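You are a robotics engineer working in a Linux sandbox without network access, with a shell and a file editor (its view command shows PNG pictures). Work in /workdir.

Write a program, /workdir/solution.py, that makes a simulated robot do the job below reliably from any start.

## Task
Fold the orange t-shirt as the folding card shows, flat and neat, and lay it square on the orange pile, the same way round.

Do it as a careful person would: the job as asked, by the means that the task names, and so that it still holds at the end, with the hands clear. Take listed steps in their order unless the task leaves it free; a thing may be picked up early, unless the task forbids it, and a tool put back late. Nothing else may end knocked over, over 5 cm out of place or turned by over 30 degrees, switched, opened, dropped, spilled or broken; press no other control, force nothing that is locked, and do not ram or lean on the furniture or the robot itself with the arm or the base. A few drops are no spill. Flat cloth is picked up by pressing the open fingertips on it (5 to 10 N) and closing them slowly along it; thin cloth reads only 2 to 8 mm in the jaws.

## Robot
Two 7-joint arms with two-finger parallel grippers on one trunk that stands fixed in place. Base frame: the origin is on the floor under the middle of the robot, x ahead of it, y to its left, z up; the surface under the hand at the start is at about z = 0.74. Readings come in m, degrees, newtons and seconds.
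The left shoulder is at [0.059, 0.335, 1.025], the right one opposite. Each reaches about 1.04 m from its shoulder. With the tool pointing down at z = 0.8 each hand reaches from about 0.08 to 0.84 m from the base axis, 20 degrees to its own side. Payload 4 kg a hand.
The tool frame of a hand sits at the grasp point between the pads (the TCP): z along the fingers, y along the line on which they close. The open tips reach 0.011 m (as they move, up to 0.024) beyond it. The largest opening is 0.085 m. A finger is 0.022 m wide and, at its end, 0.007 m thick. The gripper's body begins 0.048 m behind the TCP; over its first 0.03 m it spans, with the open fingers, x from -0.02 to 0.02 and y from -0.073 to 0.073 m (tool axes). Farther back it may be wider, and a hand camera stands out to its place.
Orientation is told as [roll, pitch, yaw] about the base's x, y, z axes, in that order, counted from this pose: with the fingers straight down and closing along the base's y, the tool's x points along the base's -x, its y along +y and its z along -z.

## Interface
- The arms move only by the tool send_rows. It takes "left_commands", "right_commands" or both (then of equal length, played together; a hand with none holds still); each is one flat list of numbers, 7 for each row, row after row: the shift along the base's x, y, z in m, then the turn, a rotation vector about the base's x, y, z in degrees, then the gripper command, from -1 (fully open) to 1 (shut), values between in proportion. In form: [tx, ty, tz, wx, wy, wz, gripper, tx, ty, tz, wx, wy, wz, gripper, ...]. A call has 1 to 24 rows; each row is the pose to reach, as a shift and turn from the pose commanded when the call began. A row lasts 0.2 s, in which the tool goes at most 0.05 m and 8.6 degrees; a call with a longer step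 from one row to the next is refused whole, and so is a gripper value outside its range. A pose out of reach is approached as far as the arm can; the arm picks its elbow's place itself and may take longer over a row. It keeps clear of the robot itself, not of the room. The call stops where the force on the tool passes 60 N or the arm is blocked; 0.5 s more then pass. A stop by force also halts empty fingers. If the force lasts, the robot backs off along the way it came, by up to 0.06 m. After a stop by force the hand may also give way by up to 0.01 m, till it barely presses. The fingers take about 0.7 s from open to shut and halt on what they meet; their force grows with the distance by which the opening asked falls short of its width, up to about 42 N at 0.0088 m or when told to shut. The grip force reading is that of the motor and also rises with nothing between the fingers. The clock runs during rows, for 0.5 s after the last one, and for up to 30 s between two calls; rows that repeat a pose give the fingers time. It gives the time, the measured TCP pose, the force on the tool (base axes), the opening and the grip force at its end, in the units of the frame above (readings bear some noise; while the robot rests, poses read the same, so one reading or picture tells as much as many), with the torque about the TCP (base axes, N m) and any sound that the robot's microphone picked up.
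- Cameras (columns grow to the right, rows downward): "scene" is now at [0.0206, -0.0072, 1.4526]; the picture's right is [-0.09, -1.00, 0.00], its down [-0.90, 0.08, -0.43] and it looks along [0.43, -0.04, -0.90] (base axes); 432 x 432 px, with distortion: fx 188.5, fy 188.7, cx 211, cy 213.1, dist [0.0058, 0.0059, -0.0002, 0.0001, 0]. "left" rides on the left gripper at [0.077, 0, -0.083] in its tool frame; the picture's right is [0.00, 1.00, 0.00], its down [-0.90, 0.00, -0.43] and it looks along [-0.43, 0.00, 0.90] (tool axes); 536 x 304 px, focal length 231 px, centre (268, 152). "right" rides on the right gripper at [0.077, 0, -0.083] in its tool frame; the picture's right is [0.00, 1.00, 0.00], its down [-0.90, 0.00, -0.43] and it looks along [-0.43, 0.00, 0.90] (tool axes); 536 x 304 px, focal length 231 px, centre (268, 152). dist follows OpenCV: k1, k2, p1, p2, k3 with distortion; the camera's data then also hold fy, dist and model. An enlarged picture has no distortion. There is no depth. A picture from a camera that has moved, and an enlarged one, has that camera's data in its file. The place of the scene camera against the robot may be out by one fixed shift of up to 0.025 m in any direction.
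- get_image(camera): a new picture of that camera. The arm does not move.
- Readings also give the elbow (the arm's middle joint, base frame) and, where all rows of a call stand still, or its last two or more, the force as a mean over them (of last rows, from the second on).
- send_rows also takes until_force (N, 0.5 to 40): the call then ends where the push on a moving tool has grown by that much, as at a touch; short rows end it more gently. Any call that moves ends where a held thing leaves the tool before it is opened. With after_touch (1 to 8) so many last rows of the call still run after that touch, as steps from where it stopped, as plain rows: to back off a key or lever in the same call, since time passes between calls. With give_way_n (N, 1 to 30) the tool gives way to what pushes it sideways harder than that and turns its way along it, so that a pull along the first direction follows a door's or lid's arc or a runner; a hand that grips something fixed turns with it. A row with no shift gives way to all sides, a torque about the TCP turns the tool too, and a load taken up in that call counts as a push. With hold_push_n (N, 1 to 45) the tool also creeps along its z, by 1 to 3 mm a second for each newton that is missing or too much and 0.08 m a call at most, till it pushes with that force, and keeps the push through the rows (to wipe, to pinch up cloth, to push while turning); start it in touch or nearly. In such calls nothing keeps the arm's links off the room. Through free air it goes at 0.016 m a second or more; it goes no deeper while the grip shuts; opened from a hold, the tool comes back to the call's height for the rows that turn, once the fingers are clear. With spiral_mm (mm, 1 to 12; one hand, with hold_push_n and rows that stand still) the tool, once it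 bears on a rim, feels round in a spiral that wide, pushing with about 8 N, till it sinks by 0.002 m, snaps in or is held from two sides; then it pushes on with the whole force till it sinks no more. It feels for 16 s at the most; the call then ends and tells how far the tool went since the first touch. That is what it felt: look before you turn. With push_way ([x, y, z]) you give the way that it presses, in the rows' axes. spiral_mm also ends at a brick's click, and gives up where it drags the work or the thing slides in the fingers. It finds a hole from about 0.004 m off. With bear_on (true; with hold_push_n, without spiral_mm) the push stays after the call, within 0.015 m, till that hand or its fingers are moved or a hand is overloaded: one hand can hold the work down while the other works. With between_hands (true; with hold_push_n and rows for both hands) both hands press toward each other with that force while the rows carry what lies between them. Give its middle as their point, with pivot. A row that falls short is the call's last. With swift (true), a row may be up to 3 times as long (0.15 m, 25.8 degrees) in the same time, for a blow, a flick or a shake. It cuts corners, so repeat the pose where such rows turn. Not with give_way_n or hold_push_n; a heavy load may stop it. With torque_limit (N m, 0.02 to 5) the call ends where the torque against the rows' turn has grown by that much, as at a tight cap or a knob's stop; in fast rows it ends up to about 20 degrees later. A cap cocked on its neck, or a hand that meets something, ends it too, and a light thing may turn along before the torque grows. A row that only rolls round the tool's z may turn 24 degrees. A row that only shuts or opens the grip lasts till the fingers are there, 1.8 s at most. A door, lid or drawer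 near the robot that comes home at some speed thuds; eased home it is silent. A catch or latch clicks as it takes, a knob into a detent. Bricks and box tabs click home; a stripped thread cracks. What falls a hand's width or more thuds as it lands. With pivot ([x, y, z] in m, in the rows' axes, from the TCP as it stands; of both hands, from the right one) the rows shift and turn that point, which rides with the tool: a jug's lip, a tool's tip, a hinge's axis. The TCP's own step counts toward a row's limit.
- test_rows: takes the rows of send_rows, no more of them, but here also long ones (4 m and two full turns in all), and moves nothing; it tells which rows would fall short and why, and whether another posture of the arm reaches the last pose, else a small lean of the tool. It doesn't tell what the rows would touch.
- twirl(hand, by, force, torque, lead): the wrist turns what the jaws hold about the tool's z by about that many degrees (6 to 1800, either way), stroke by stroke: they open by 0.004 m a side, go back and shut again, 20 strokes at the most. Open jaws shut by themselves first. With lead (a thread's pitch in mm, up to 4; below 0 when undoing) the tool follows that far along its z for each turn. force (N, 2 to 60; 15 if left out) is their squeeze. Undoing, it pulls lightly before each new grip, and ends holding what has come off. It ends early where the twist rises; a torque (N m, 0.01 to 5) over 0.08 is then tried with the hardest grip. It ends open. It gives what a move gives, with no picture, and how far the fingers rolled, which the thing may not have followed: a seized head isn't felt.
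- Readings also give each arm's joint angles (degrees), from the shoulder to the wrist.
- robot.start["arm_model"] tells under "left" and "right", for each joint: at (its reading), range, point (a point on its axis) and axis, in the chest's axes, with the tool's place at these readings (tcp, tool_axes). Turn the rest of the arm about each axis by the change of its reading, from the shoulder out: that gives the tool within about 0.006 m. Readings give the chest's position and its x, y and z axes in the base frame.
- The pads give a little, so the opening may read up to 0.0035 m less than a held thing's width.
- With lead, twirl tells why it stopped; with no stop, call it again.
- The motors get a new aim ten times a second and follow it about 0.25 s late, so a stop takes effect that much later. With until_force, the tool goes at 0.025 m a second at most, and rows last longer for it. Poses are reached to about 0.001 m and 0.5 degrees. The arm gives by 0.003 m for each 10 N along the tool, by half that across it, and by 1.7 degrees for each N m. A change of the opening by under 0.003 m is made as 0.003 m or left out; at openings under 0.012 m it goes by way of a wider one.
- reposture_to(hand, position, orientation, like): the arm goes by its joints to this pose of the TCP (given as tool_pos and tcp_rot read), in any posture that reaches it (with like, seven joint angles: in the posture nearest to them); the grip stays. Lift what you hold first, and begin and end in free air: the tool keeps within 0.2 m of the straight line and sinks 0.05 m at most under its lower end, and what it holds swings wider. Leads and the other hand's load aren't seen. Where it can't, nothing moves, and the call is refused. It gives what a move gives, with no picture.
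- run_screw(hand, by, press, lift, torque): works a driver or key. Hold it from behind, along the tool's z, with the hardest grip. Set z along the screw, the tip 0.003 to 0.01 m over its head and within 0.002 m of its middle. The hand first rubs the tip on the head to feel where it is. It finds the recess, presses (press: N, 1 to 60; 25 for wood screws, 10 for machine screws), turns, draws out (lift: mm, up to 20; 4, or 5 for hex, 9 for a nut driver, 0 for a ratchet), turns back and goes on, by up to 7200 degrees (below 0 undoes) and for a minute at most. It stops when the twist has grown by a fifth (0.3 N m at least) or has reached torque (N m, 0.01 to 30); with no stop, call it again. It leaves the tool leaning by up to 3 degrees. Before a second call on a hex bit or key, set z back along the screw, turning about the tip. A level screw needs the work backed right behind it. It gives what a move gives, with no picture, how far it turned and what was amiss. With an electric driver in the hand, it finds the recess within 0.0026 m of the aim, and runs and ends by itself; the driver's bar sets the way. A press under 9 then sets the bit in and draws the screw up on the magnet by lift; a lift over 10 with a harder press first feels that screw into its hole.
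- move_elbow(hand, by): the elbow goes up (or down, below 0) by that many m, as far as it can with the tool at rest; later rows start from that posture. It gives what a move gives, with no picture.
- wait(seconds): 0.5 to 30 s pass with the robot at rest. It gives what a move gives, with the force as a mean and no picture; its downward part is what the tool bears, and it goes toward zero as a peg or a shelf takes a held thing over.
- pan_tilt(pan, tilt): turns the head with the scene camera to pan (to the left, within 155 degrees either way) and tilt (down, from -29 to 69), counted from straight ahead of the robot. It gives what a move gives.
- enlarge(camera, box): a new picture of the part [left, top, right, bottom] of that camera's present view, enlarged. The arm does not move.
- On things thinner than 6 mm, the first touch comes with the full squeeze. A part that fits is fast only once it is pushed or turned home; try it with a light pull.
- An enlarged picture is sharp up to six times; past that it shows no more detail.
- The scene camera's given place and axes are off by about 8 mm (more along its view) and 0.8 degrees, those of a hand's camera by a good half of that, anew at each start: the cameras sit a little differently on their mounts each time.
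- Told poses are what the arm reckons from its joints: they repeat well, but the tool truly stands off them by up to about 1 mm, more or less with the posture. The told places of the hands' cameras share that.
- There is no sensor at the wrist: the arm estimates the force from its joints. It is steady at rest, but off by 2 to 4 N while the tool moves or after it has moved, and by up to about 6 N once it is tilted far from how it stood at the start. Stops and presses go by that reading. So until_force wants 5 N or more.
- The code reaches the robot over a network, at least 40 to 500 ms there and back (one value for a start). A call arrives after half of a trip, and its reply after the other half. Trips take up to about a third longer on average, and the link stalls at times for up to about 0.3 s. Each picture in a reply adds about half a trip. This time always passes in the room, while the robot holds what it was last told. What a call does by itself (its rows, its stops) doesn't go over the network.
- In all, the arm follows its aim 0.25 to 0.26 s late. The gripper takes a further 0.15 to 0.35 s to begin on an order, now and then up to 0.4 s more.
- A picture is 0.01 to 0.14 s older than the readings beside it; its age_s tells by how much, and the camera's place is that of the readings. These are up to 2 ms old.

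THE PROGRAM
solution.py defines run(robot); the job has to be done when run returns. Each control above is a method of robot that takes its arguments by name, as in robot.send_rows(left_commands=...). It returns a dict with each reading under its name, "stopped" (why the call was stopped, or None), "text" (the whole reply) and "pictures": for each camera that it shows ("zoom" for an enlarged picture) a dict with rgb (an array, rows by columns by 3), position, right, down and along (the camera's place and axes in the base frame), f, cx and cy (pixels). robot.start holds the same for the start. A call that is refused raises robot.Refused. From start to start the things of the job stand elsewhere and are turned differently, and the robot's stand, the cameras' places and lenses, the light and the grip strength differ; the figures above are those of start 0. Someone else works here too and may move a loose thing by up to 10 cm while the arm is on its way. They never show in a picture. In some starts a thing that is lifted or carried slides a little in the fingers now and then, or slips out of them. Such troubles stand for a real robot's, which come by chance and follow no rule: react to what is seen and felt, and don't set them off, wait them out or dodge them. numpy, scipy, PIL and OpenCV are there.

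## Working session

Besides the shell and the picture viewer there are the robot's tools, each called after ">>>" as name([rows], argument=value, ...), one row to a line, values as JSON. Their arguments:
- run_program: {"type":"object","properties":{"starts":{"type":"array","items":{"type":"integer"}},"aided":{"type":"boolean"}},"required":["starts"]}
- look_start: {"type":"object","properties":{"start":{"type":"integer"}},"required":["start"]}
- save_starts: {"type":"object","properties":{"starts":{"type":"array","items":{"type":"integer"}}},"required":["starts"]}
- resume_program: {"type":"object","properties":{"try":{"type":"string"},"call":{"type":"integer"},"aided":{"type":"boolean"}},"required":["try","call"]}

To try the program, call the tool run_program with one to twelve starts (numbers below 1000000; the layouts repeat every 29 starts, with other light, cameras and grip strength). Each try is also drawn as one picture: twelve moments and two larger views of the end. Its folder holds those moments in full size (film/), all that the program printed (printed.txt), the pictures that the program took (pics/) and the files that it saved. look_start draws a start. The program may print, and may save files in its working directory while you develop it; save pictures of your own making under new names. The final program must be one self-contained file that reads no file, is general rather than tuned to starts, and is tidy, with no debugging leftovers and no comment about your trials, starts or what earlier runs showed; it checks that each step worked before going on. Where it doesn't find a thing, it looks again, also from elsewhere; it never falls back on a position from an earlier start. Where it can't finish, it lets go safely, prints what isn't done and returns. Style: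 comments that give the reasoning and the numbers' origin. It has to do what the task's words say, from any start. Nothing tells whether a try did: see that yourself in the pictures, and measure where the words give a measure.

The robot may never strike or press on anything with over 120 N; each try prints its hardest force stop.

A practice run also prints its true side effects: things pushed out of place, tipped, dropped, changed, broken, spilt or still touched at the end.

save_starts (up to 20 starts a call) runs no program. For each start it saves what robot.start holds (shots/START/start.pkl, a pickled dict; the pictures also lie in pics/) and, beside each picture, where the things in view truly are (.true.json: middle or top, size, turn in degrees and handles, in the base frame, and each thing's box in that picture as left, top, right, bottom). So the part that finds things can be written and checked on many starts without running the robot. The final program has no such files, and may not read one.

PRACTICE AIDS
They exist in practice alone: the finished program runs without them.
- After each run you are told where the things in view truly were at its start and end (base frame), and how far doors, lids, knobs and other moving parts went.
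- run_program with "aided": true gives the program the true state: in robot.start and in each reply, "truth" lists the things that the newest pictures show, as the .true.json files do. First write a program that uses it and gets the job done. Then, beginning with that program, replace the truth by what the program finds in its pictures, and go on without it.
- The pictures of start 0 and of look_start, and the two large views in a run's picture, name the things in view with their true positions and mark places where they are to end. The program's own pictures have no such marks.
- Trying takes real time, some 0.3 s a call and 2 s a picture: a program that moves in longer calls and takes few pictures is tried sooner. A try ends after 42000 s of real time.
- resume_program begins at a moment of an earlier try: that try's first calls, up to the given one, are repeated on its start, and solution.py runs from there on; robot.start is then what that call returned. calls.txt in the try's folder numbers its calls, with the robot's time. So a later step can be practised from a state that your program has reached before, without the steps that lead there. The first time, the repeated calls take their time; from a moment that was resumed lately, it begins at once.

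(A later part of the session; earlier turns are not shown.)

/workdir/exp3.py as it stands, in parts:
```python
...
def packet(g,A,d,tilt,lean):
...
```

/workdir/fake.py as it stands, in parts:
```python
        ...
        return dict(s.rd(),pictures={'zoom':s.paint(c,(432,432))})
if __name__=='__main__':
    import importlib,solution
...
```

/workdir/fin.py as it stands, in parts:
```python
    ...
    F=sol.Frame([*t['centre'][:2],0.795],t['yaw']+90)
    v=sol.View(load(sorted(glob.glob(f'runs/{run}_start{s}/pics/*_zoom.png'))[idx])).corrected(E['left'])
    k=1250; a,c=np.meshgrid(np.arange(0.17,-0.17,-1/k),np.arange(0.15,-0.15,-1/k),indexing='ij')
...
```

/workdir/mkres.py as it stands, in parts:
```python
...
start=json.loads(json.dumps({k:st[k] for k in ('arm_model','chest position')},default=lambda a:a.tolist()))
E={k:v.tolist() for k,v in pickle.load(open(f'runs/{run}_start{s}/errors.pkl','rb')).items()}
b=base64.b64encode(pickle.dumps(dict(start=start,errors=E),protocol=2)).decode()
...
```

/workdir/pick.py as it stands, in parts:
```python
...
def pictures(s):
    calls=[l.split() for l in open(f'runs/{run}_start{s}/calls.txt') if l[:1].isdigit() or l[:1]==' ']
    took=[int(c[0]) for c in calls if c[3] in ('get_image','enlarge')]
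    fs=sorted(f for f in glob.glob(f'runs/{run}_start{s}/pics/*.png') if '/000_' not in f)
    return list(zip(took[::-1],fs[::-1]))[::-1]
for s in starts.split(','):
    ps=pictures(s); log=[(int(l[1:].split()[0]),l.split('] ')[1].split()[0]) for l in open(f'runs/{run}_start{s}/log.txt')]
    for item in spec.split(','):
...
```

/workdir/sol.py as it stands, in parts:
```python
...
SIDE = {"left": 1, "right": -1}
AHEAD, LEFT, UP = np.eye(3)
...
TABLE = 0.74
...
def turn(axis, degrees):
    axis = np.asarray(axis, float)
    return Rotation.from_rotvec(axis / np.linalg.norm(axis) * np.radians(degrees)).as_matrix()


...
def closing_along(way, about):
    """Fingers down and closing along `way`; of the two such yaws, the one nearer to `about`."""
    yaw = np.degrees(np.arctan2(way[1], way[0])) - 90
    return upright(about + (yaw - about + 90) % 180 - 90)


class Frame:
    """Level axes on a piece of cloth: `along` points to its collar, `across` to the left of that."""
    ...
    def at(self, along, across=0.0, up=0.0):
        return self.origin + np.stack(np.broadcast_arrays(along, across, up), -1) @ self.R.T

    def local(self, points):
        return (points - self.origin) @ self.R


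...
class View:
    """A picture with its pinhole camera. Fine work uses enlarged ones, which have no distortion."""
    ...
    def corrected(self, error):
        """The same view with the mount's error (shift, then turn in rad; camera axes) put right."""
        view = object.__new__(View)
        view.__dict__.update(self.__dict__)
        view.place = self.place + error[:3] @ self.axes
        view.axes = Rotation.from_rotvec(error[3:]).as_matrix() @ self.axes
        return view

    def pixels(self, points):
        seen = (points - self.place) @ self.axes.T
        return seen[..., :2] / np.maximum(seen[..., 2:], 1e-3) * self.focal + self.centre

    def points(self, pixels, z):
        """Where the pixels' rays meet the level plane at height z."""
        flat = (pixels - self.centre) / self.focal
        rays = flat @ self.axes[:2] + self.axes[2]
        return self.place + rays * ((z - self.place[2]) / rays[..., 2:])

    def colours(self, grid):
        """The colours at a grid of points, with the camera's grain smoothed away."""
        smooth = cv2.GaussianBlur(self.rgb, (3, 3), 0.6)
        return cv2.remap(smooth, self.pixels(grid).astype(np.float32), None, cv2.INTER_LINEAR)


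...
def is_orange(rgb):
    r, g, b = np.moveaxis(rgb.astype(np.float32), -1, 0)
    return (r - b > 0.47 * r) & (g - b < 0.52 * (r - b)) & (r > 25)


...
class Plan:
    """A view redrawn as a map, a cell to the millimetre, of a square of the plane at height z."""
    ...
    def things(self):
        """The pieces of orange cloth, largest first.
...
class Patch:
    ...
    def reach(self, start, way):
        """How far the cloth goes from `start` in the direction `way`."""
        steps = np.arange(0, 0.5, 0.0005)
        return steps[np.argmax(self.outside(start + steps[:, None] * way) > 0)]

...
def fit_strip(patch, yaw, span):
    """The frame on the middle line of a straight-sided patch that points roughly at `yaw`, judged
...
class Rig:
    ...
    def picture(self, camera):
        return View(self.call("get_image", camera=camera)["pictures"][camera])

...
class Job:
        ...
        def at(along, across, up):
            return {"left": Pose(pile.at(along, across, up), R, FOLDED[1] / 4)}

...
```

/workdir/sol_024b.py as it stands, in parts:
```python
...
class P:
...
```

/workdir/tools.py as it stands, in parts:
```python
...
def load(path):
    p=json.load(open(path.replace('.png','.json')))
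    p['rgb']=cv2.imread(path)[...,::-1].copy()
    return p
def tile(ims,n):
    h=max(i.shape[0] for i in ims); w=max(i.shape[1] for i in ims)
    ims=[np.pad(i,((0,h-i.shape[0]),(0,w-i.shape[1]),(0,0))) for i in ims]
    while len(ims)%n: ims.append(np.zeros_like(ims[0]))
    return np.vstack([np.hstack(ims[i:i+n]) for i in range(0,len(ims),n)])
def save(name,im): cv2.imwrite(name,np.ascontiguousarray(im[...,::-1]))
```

View /workdir/v/a.png

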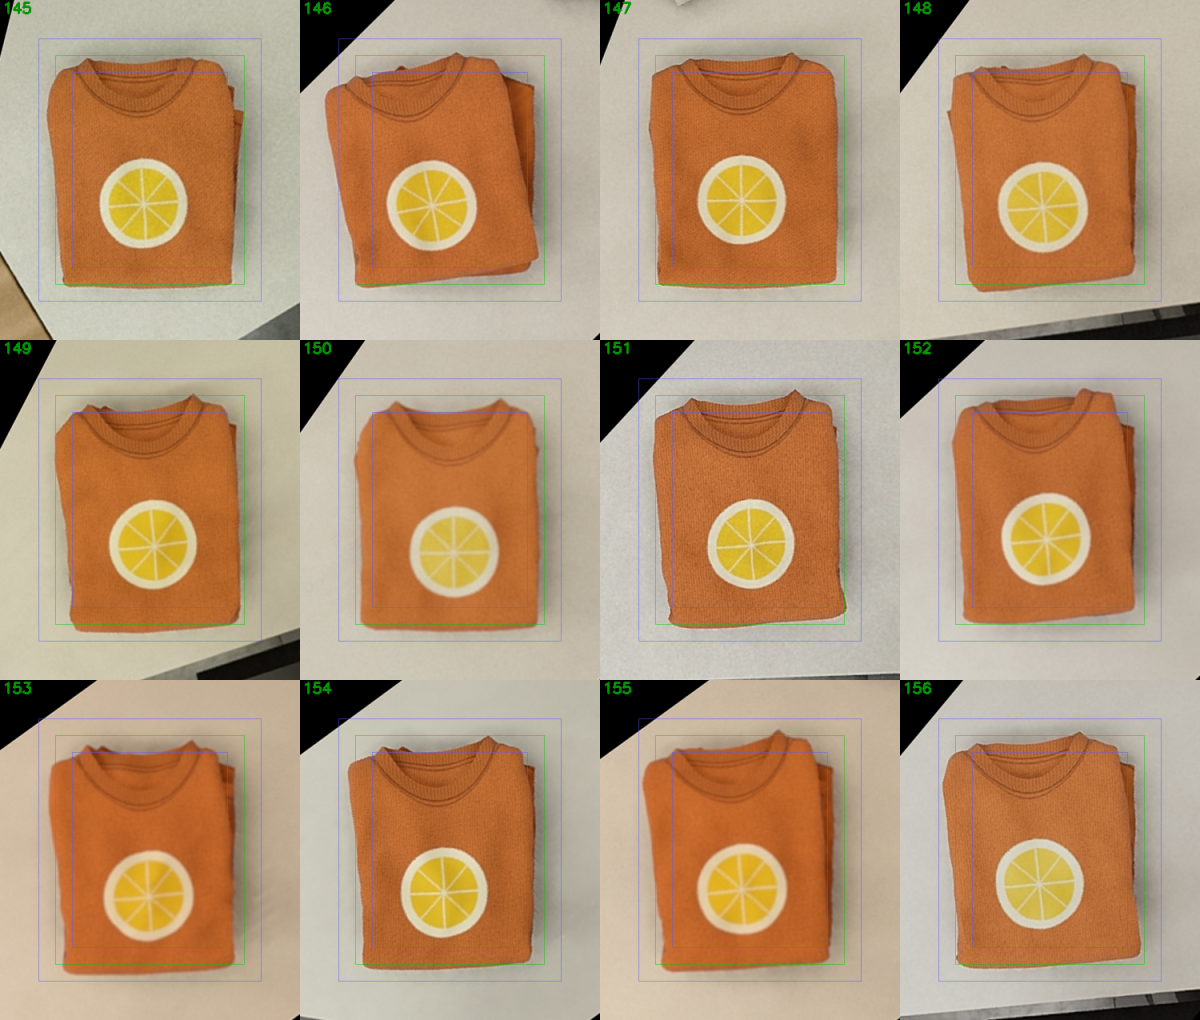

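```bash
cd /workdir && cat > hang.py <<'E'
import sys,glob,pickle,re
from tools import *
import sol
from sol import Frame,Plan,View,TABLE,SIDE,fit_strip,turn,closing_along,UP
def pictures(run,s):
    calls=[l.split() for l in open(f'runs/{run}_start{s}/calls.txt') if l[:1].isdigit() or l[:1]==' ']
    took=[int(c[0]) for c in calls if c[3] in ('get_image','enlarge')]
    fs=sorted(f for f in glob.glob(f'runs/{run}_start{s}/pics/*.png') if '/000_' not in f)
    return list(zip(took[::-1],fs[::-1]))[::-1]
def get(run,s):
    E=pickle.load(open(f'runs/{run}_start{s}/errors.pkl','rb')); ps=pictures(run,s)
    log=[(int(l[1:].split()[0]),l.split('] ')[1].split()) for l in open(f'runs/{run}_start{s}/log.txt')]
    def line(n): return [(c,w) for c,w in log if w[0]==n][-1]
    def view(n): return View(load([f for t,f in ps if f.endswith('zoom.png') and t<=line(n)[0]][-1])).corrected(E['scene'])
    v=view('packet'); near=v.points(np.array(v.rgb.shape[1::-1])/2,TABLE)
    patch=Plan(v,near,0.23,TABLE+0.011).things()[0]; packet=fit_strip(patch,float(line('strip')[1][-3]),0.07)
    folds={h:patch.reach(packet.at(0,-sd*0.055),-packet.along) for h,sd in SIDE.items()}
    length=packet.local(patch.outline)[:,0].max()+np.mean(list(folds.values())); tips=[]
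    for h,sd in SIDE.items():
        R=turn(np.cross(packet.along,UP),35)@closing_along(packet.along,-90); R=turn(R[:,1],-sd*28)@R
        tips.append(packet.at(0.015-folds[h]+0.03*np.cos(np.radians(35)),-sd*0.055)+R[:,2]*0.013*(0.06/0.085)**2)
    here=Frame([*np.mean(tips,0)[:2],TABLE],packet.yaw-180); top=Frame(here.at(-0.04,0,0.042+length-0.045+0.035),here.yaw)
    num=lambda w:[float(x) for x in w if re.match(r'-?\d',x)]
    return dict(patch=patch,packet=packet,top=top,view=view('skew'),tskew=np.reshape(num(line('tskew')[1]),(3,3)),done=num(line('done')[1]),skew=num(line('skew')[1]),folds=folds,E=E,length=length)
if __name__=='__main__':
    ims=[];ims2=[]
    for s in sys.argv[2].split(','):
        d=get(sys.argv[1],s); below,ac=np.arange(-0.06,0.24,0.001),np.arange(0.15,-0.15,-0.001)
        im=d['view'].colours(d['top'].at(0.005,ac[None],-below[:,None])); im=np.clip(im*(200/np.percentile(im,88)),0,255).astype('u1')
        for x in (60,150,240): im[::3,x]=(0,200,0)
        for b in (0,0.1,0.14): im[int(60+b*1000),::3]=(0,200,0)
        for p in d['tskew']: cv2.circle(im,(int(150-p[1]*1000),int(60-p[2]*1000)),3,(0,0,255),-1)
        cv2.putText(im,s,(3,290),0,0.6,(0,150,0),2); ims.append(im)
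        al=np.arange(-0.15,0.15,0.001); pl=d['patch'].plan; P=d['packet'].at(al[:,None],-ac[None]); c=((P[...,:2]-pl.corner)/0.001).astype('f4')
        im=cv2.remap(pl.rgb,c[...,1],c[...,0],cv2.INTER_LINEAR); im=np.clip(im*(200/np.percentile(im,88)),0,255).astype('u1')
        for x in (60,150,240): im[::3,x]=(0,200,0)
        cv2.putText(im,s,(3,290),0,0.6,(0,150,0),2); ims2.append(im)
    save('v/a.png',tile(ims,4)); save('v/b.png',tile(ims2,4))
E
python3 hang.py 027 $(seq -s, 145 156)
```

```text
(no output)
```

View /workdir/v/a.png

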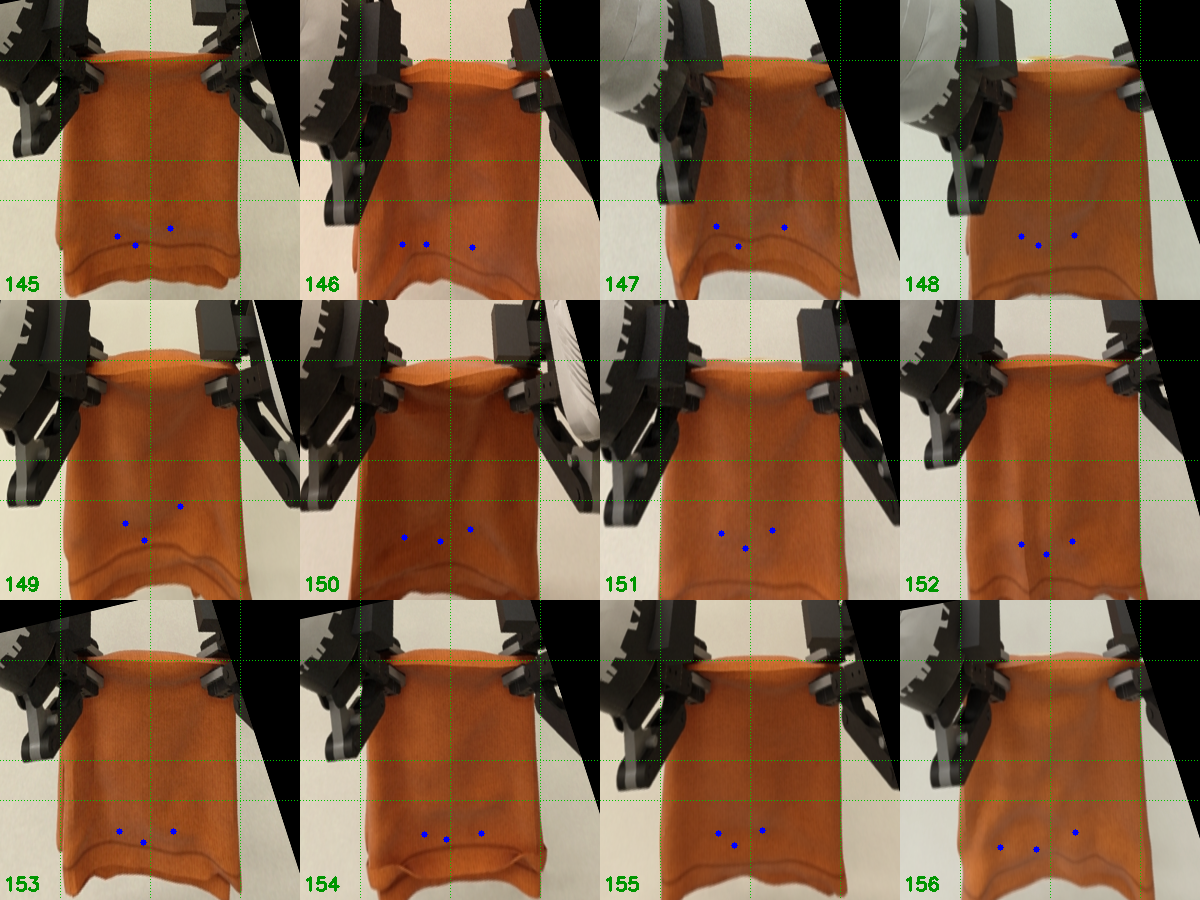

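View /workdir/v/b.png

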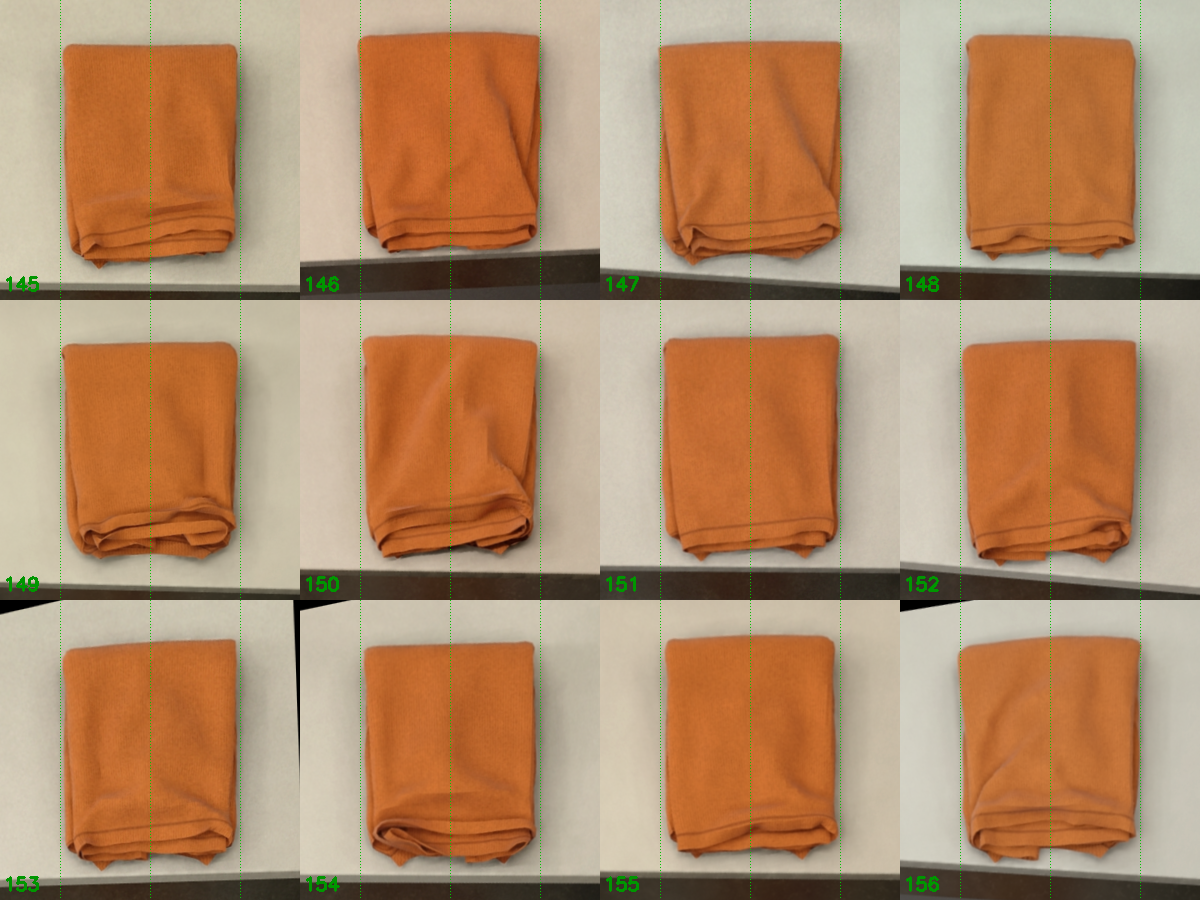

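```bash
cd /workdir && python3 pick.py 024 122,126,128,131,134,135,138,139,140 laid:0:right:0 3 0.75
```

```text
(no output)
```

View /workdir/v/a.png

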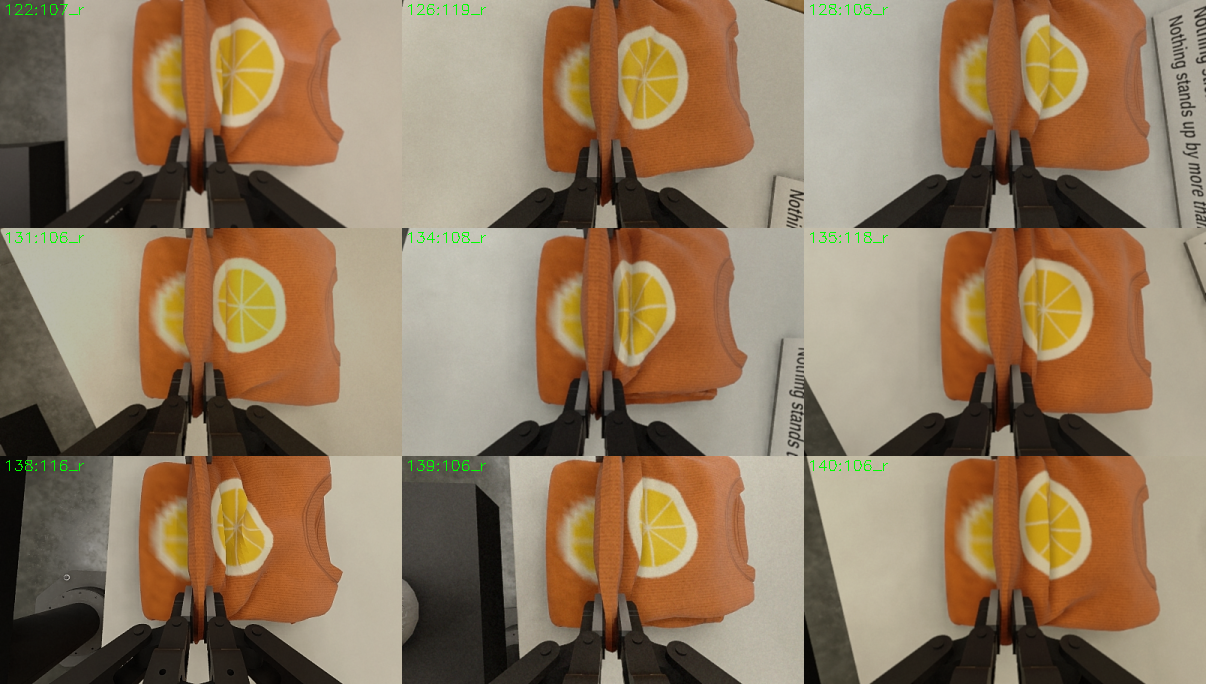

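```bash
cd /workdir && cat > col.py <<'E'
import sys,glob,pickle,re
from tools import *
from hang import pictures
from sol import Frame,View
import sol
def sample(run,s,kind):
    E=pickle.load(open(f'runs/{run}_start{s}/errors.pkl','rb')); ps=pictures(run,s)
    log=[(int(l[1:].split()[0]),l.split('] ')[1].split()) for l in open(f'runs/{run}_start{s}/log.txt')]
    line=lambda n:[(c,w) for c,w in log if w[0]==n][-1]
    T=json.load(open(f'shots/{int(s)%29}/pics/000_scene.true.json'))['things']; t=max([t for t in T if t['name'].startswith('folded')],key=lambda t:t['centre'][2])
    F=Frame([*t['centre'][:2],0.782],t['yaw']+90)
    if kind=='laid':
        v=View(load([f for t,f in ps if f.endswith('right.png') and t>line('laid')[0]][0])).corrected(E['right']); neck=[float(x) for x in line('tlaid')[1][2:5]]
    else:
        v=View(load([f for t,f in ps if f.endswith('zoom.png')][-2])).corrected(E['left']); neck=[float(x) for x in line('done')[1][3:6]]
    return v,F,neck
S=[('024',s,'laid') for s in (122,126,127,128,130,131,132,134,135,138,139,140)]+[('027',s,'over') for s in range(145,157)]
if __name__=='__main__':
    ims=[]
    for run,s,kind in S[:6]+S[12:18]:
        v,F,neck=sample(run,s,kind); al,ac=neck[0]+np.arange(0.03,-0.08,-0.0005),neck[1]+np.arange(0.1,-0.1,-0.0005)
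        im=cv2.remap(v.rgb,v.pixels(F.at(al[:,None],ac[None],0.012)).astype('f4'),None,cv2.INTER_CUBIC); im=np.clip(im*(200/np.percentile(im,88)),0,255).astype('u1')
        for x in range(0,400,40): im[::4,x]=(0,160,0)
        for y in range(20,220,40): im[y,::4]=(0,160,0)
        cv2.circle(im,(200,60),3,(0,0,255),-1); ims.append(im)
    save('v/a.png',tile(ims,3))
E
python3 col.py
```

```text
(no output)
```

View /workdir/v/a.png

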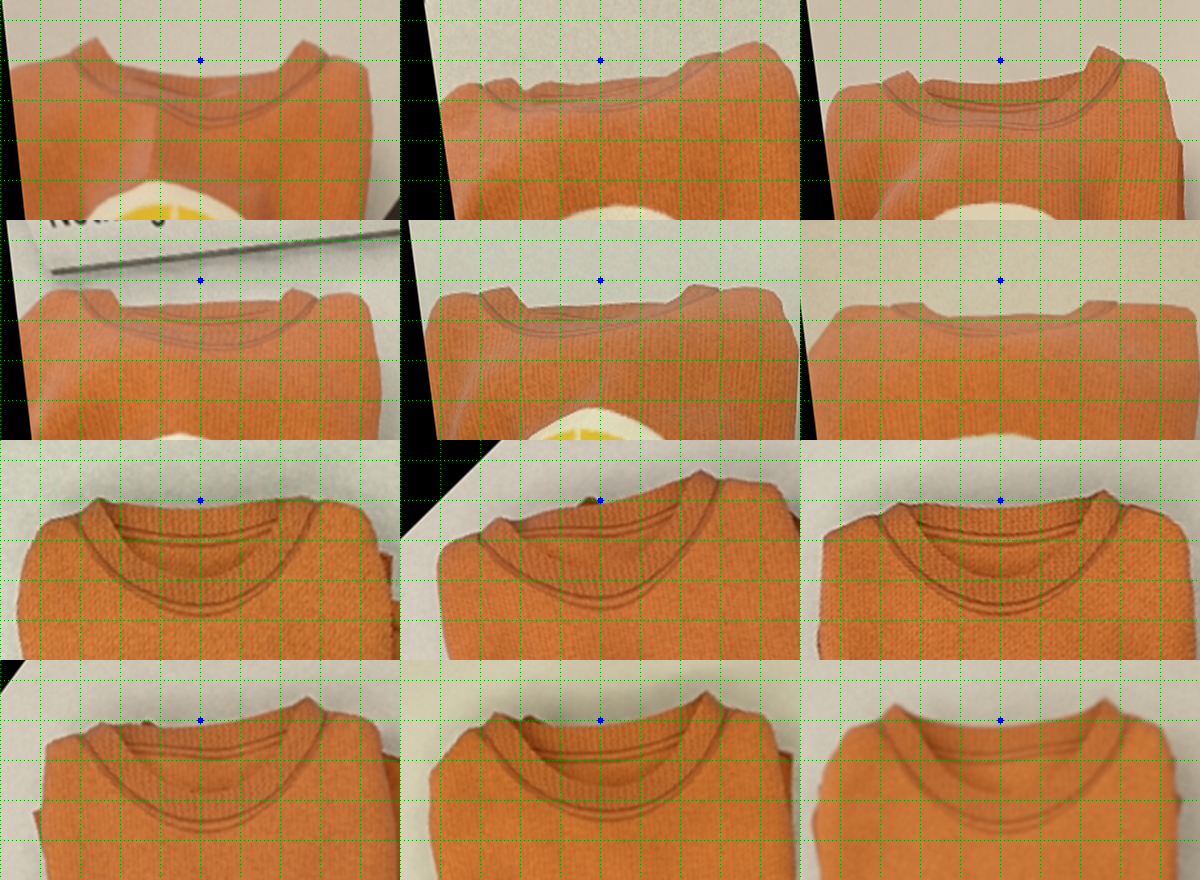

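```bash
cd /workdir && cat > col2.py <<'E'
from col import *
from sol import is_orange
def profile(v,F):
    al,ac=np.arange(0.05,0.16,0.0005),np.arange(-0.11,0.11,0.001)
    o=is_orange(v.colours(F.at(al[:,None],ac[None],0.012)))
    return ac,al[np.argmin(np.vstack([o[:-1],np.zeros((1,len(ac)),bool)]),0)]
def notch(ac,f):
    c=np.arange(-0.045,0.045,0.001)
    def m(a,b): return np.mean([np.interp(c+d,ac,f) for d in np.linspace(a,b,5)],0)
    steps=np.array([m(s*0.047,s*0.055)-m(s*0.03,s*0.038) for s in (-1,1)])
    score=np.minimum(steps,0.01).sum(0); ok=score>score.max()-0.002
    return c[ok].mean(),np.ptp(c[ok]),score.max(),score,c
ims=[]
for run,s,kind in S[:12]+[('024',s,'over') for s in (122,126,127,128,130,131,132,134,135,138,139,140)]+S[12:]:
    v,F,neck=sample(run,s,kind); ac,f=profile(v,F); x,w,sc,score,c=notch(ac,f)
    print(s,kind,'err %+.0f'%(1000*(x-neck[1])),'w %.0f score %.1f second %.1f'%(w*1000,sc*1000,1000*score[abs(c-x)>0.015].max()),'along %+.0f'%(1000*(np.interp(x,ac,f)-neck[0])),end=' | ' if s%2 else '\n')
    if kind=='laid':
        al,a=np.arange(0.15,0.04,-0.0005),np.arange(0.1,-0.1,-0.0005)
        im=cv2.remap(v.rgb,v.pixels(F.at(al[:,None],a[None],0.012)).astype('f4'),None,cv2.INTER_CUBIC); im=np.clip(im*(200/np.percentile(im,88)),0,255).astype('u1')
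        for p,q in zip(ac,f): cv2.circle(im,(int(200-p*2000),int(300-q*2000)),1,(0,160,0),-1)
        im[:,int(200-x*2000)]=(255,0,0); cv2.circle(im,(int(200-neck[1]*2000),int(300-neck[0]*2000)),3,(0,0,255),-1); ims.append(im)
save('v/a.png',tile(ims[6:],3))
E
python3 col2.py
```

```text
122 laid err +2 w 11 score 20.0 second -0.6 along -9
126 laid err -1 w 5 score 19.7 second 5.4 along -11
127 laid err +0 w 10 score 12.7 second -0.7 along -12 | 128 laid err +2 w 7 score 13.5 second 0.8 along -12
130 laid err +0 w 6 score 18.6 second 4.4 along -13
131 laid err -2 w 9 score 9.7 second 1.9 along -18 | 132 laid err +2 w 10 score 12.1 second 5.2 along -16
134 laid err -3 w 5 score 12.0 second 2.4 along -10
135 laid err +4 w 5 score 16.7 second 0.6 along -11 | 138 laid err -0 w 11 score 20.0 second 3.2 along -8
139 laid err -1 w 6 score 11.8 second -1.3 along -10 | 140 laid err +4 w 7 score 16.2 second 3.1 along -16
122 over err -1 w 6 score 12.5 second -3.0 along -3
126 over err -1 w 9 score 5.4 second 0.2 along -5
127 over err +0 w 6 score 8.3 second -2.0 along -2 | 128 over err +3 w 12 score 3.6 second -1.4 along -4
130 over err -0 w 9 score 4.4 second -1.5 along -4
131 over err +1 w 9 score 5.4 second -2.1 along -4 | 132 over err -1 w 7 score 13.0 second 1.1 along -5
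134 over err -1 w 7 score 9.5 second -1.9 along -3
135 over err +3 w 15 score 2.0 second -0.2 along -2 | 138 over err +3 w 8 score 7.0 second 0.0 along -3
139 over err -2 w 10 score 1.9 second -0.8 along -3 | 140 over err +1 w 10 score 5.0 second -1.8 along -3
145 over err -6 w 20 score 2.3 second -0.0 along -3 | 146 over err -1 w 2 score 2.8 second -6.2 along -1
147 over err -0 w 9 score 2.3 second -2.9 along -3 | 148 over err -0 w 7 score 4.4 second -1.2 along -3
149 over err -1 w 8 score 8.8 second -2.5 along -2 | 150 over err +0 w 6 score 13.0 second -3.2 along -3
151 over err -2 w 7 score 9.4 second -3.9 along -3 | 152 over err +1 w 9 score 4.2 second -1.9 along -6
153 over err -0 w 7 score 7.6 second -0.3 along -1 | 154 over err +1 w 8 score 6.6 second -1.5 along -2
155 over err -0 w 7 score 5.7 second -2.6 along -3 | 156 over err +0 w 8 score 3.2 second -3.1 along -2
```

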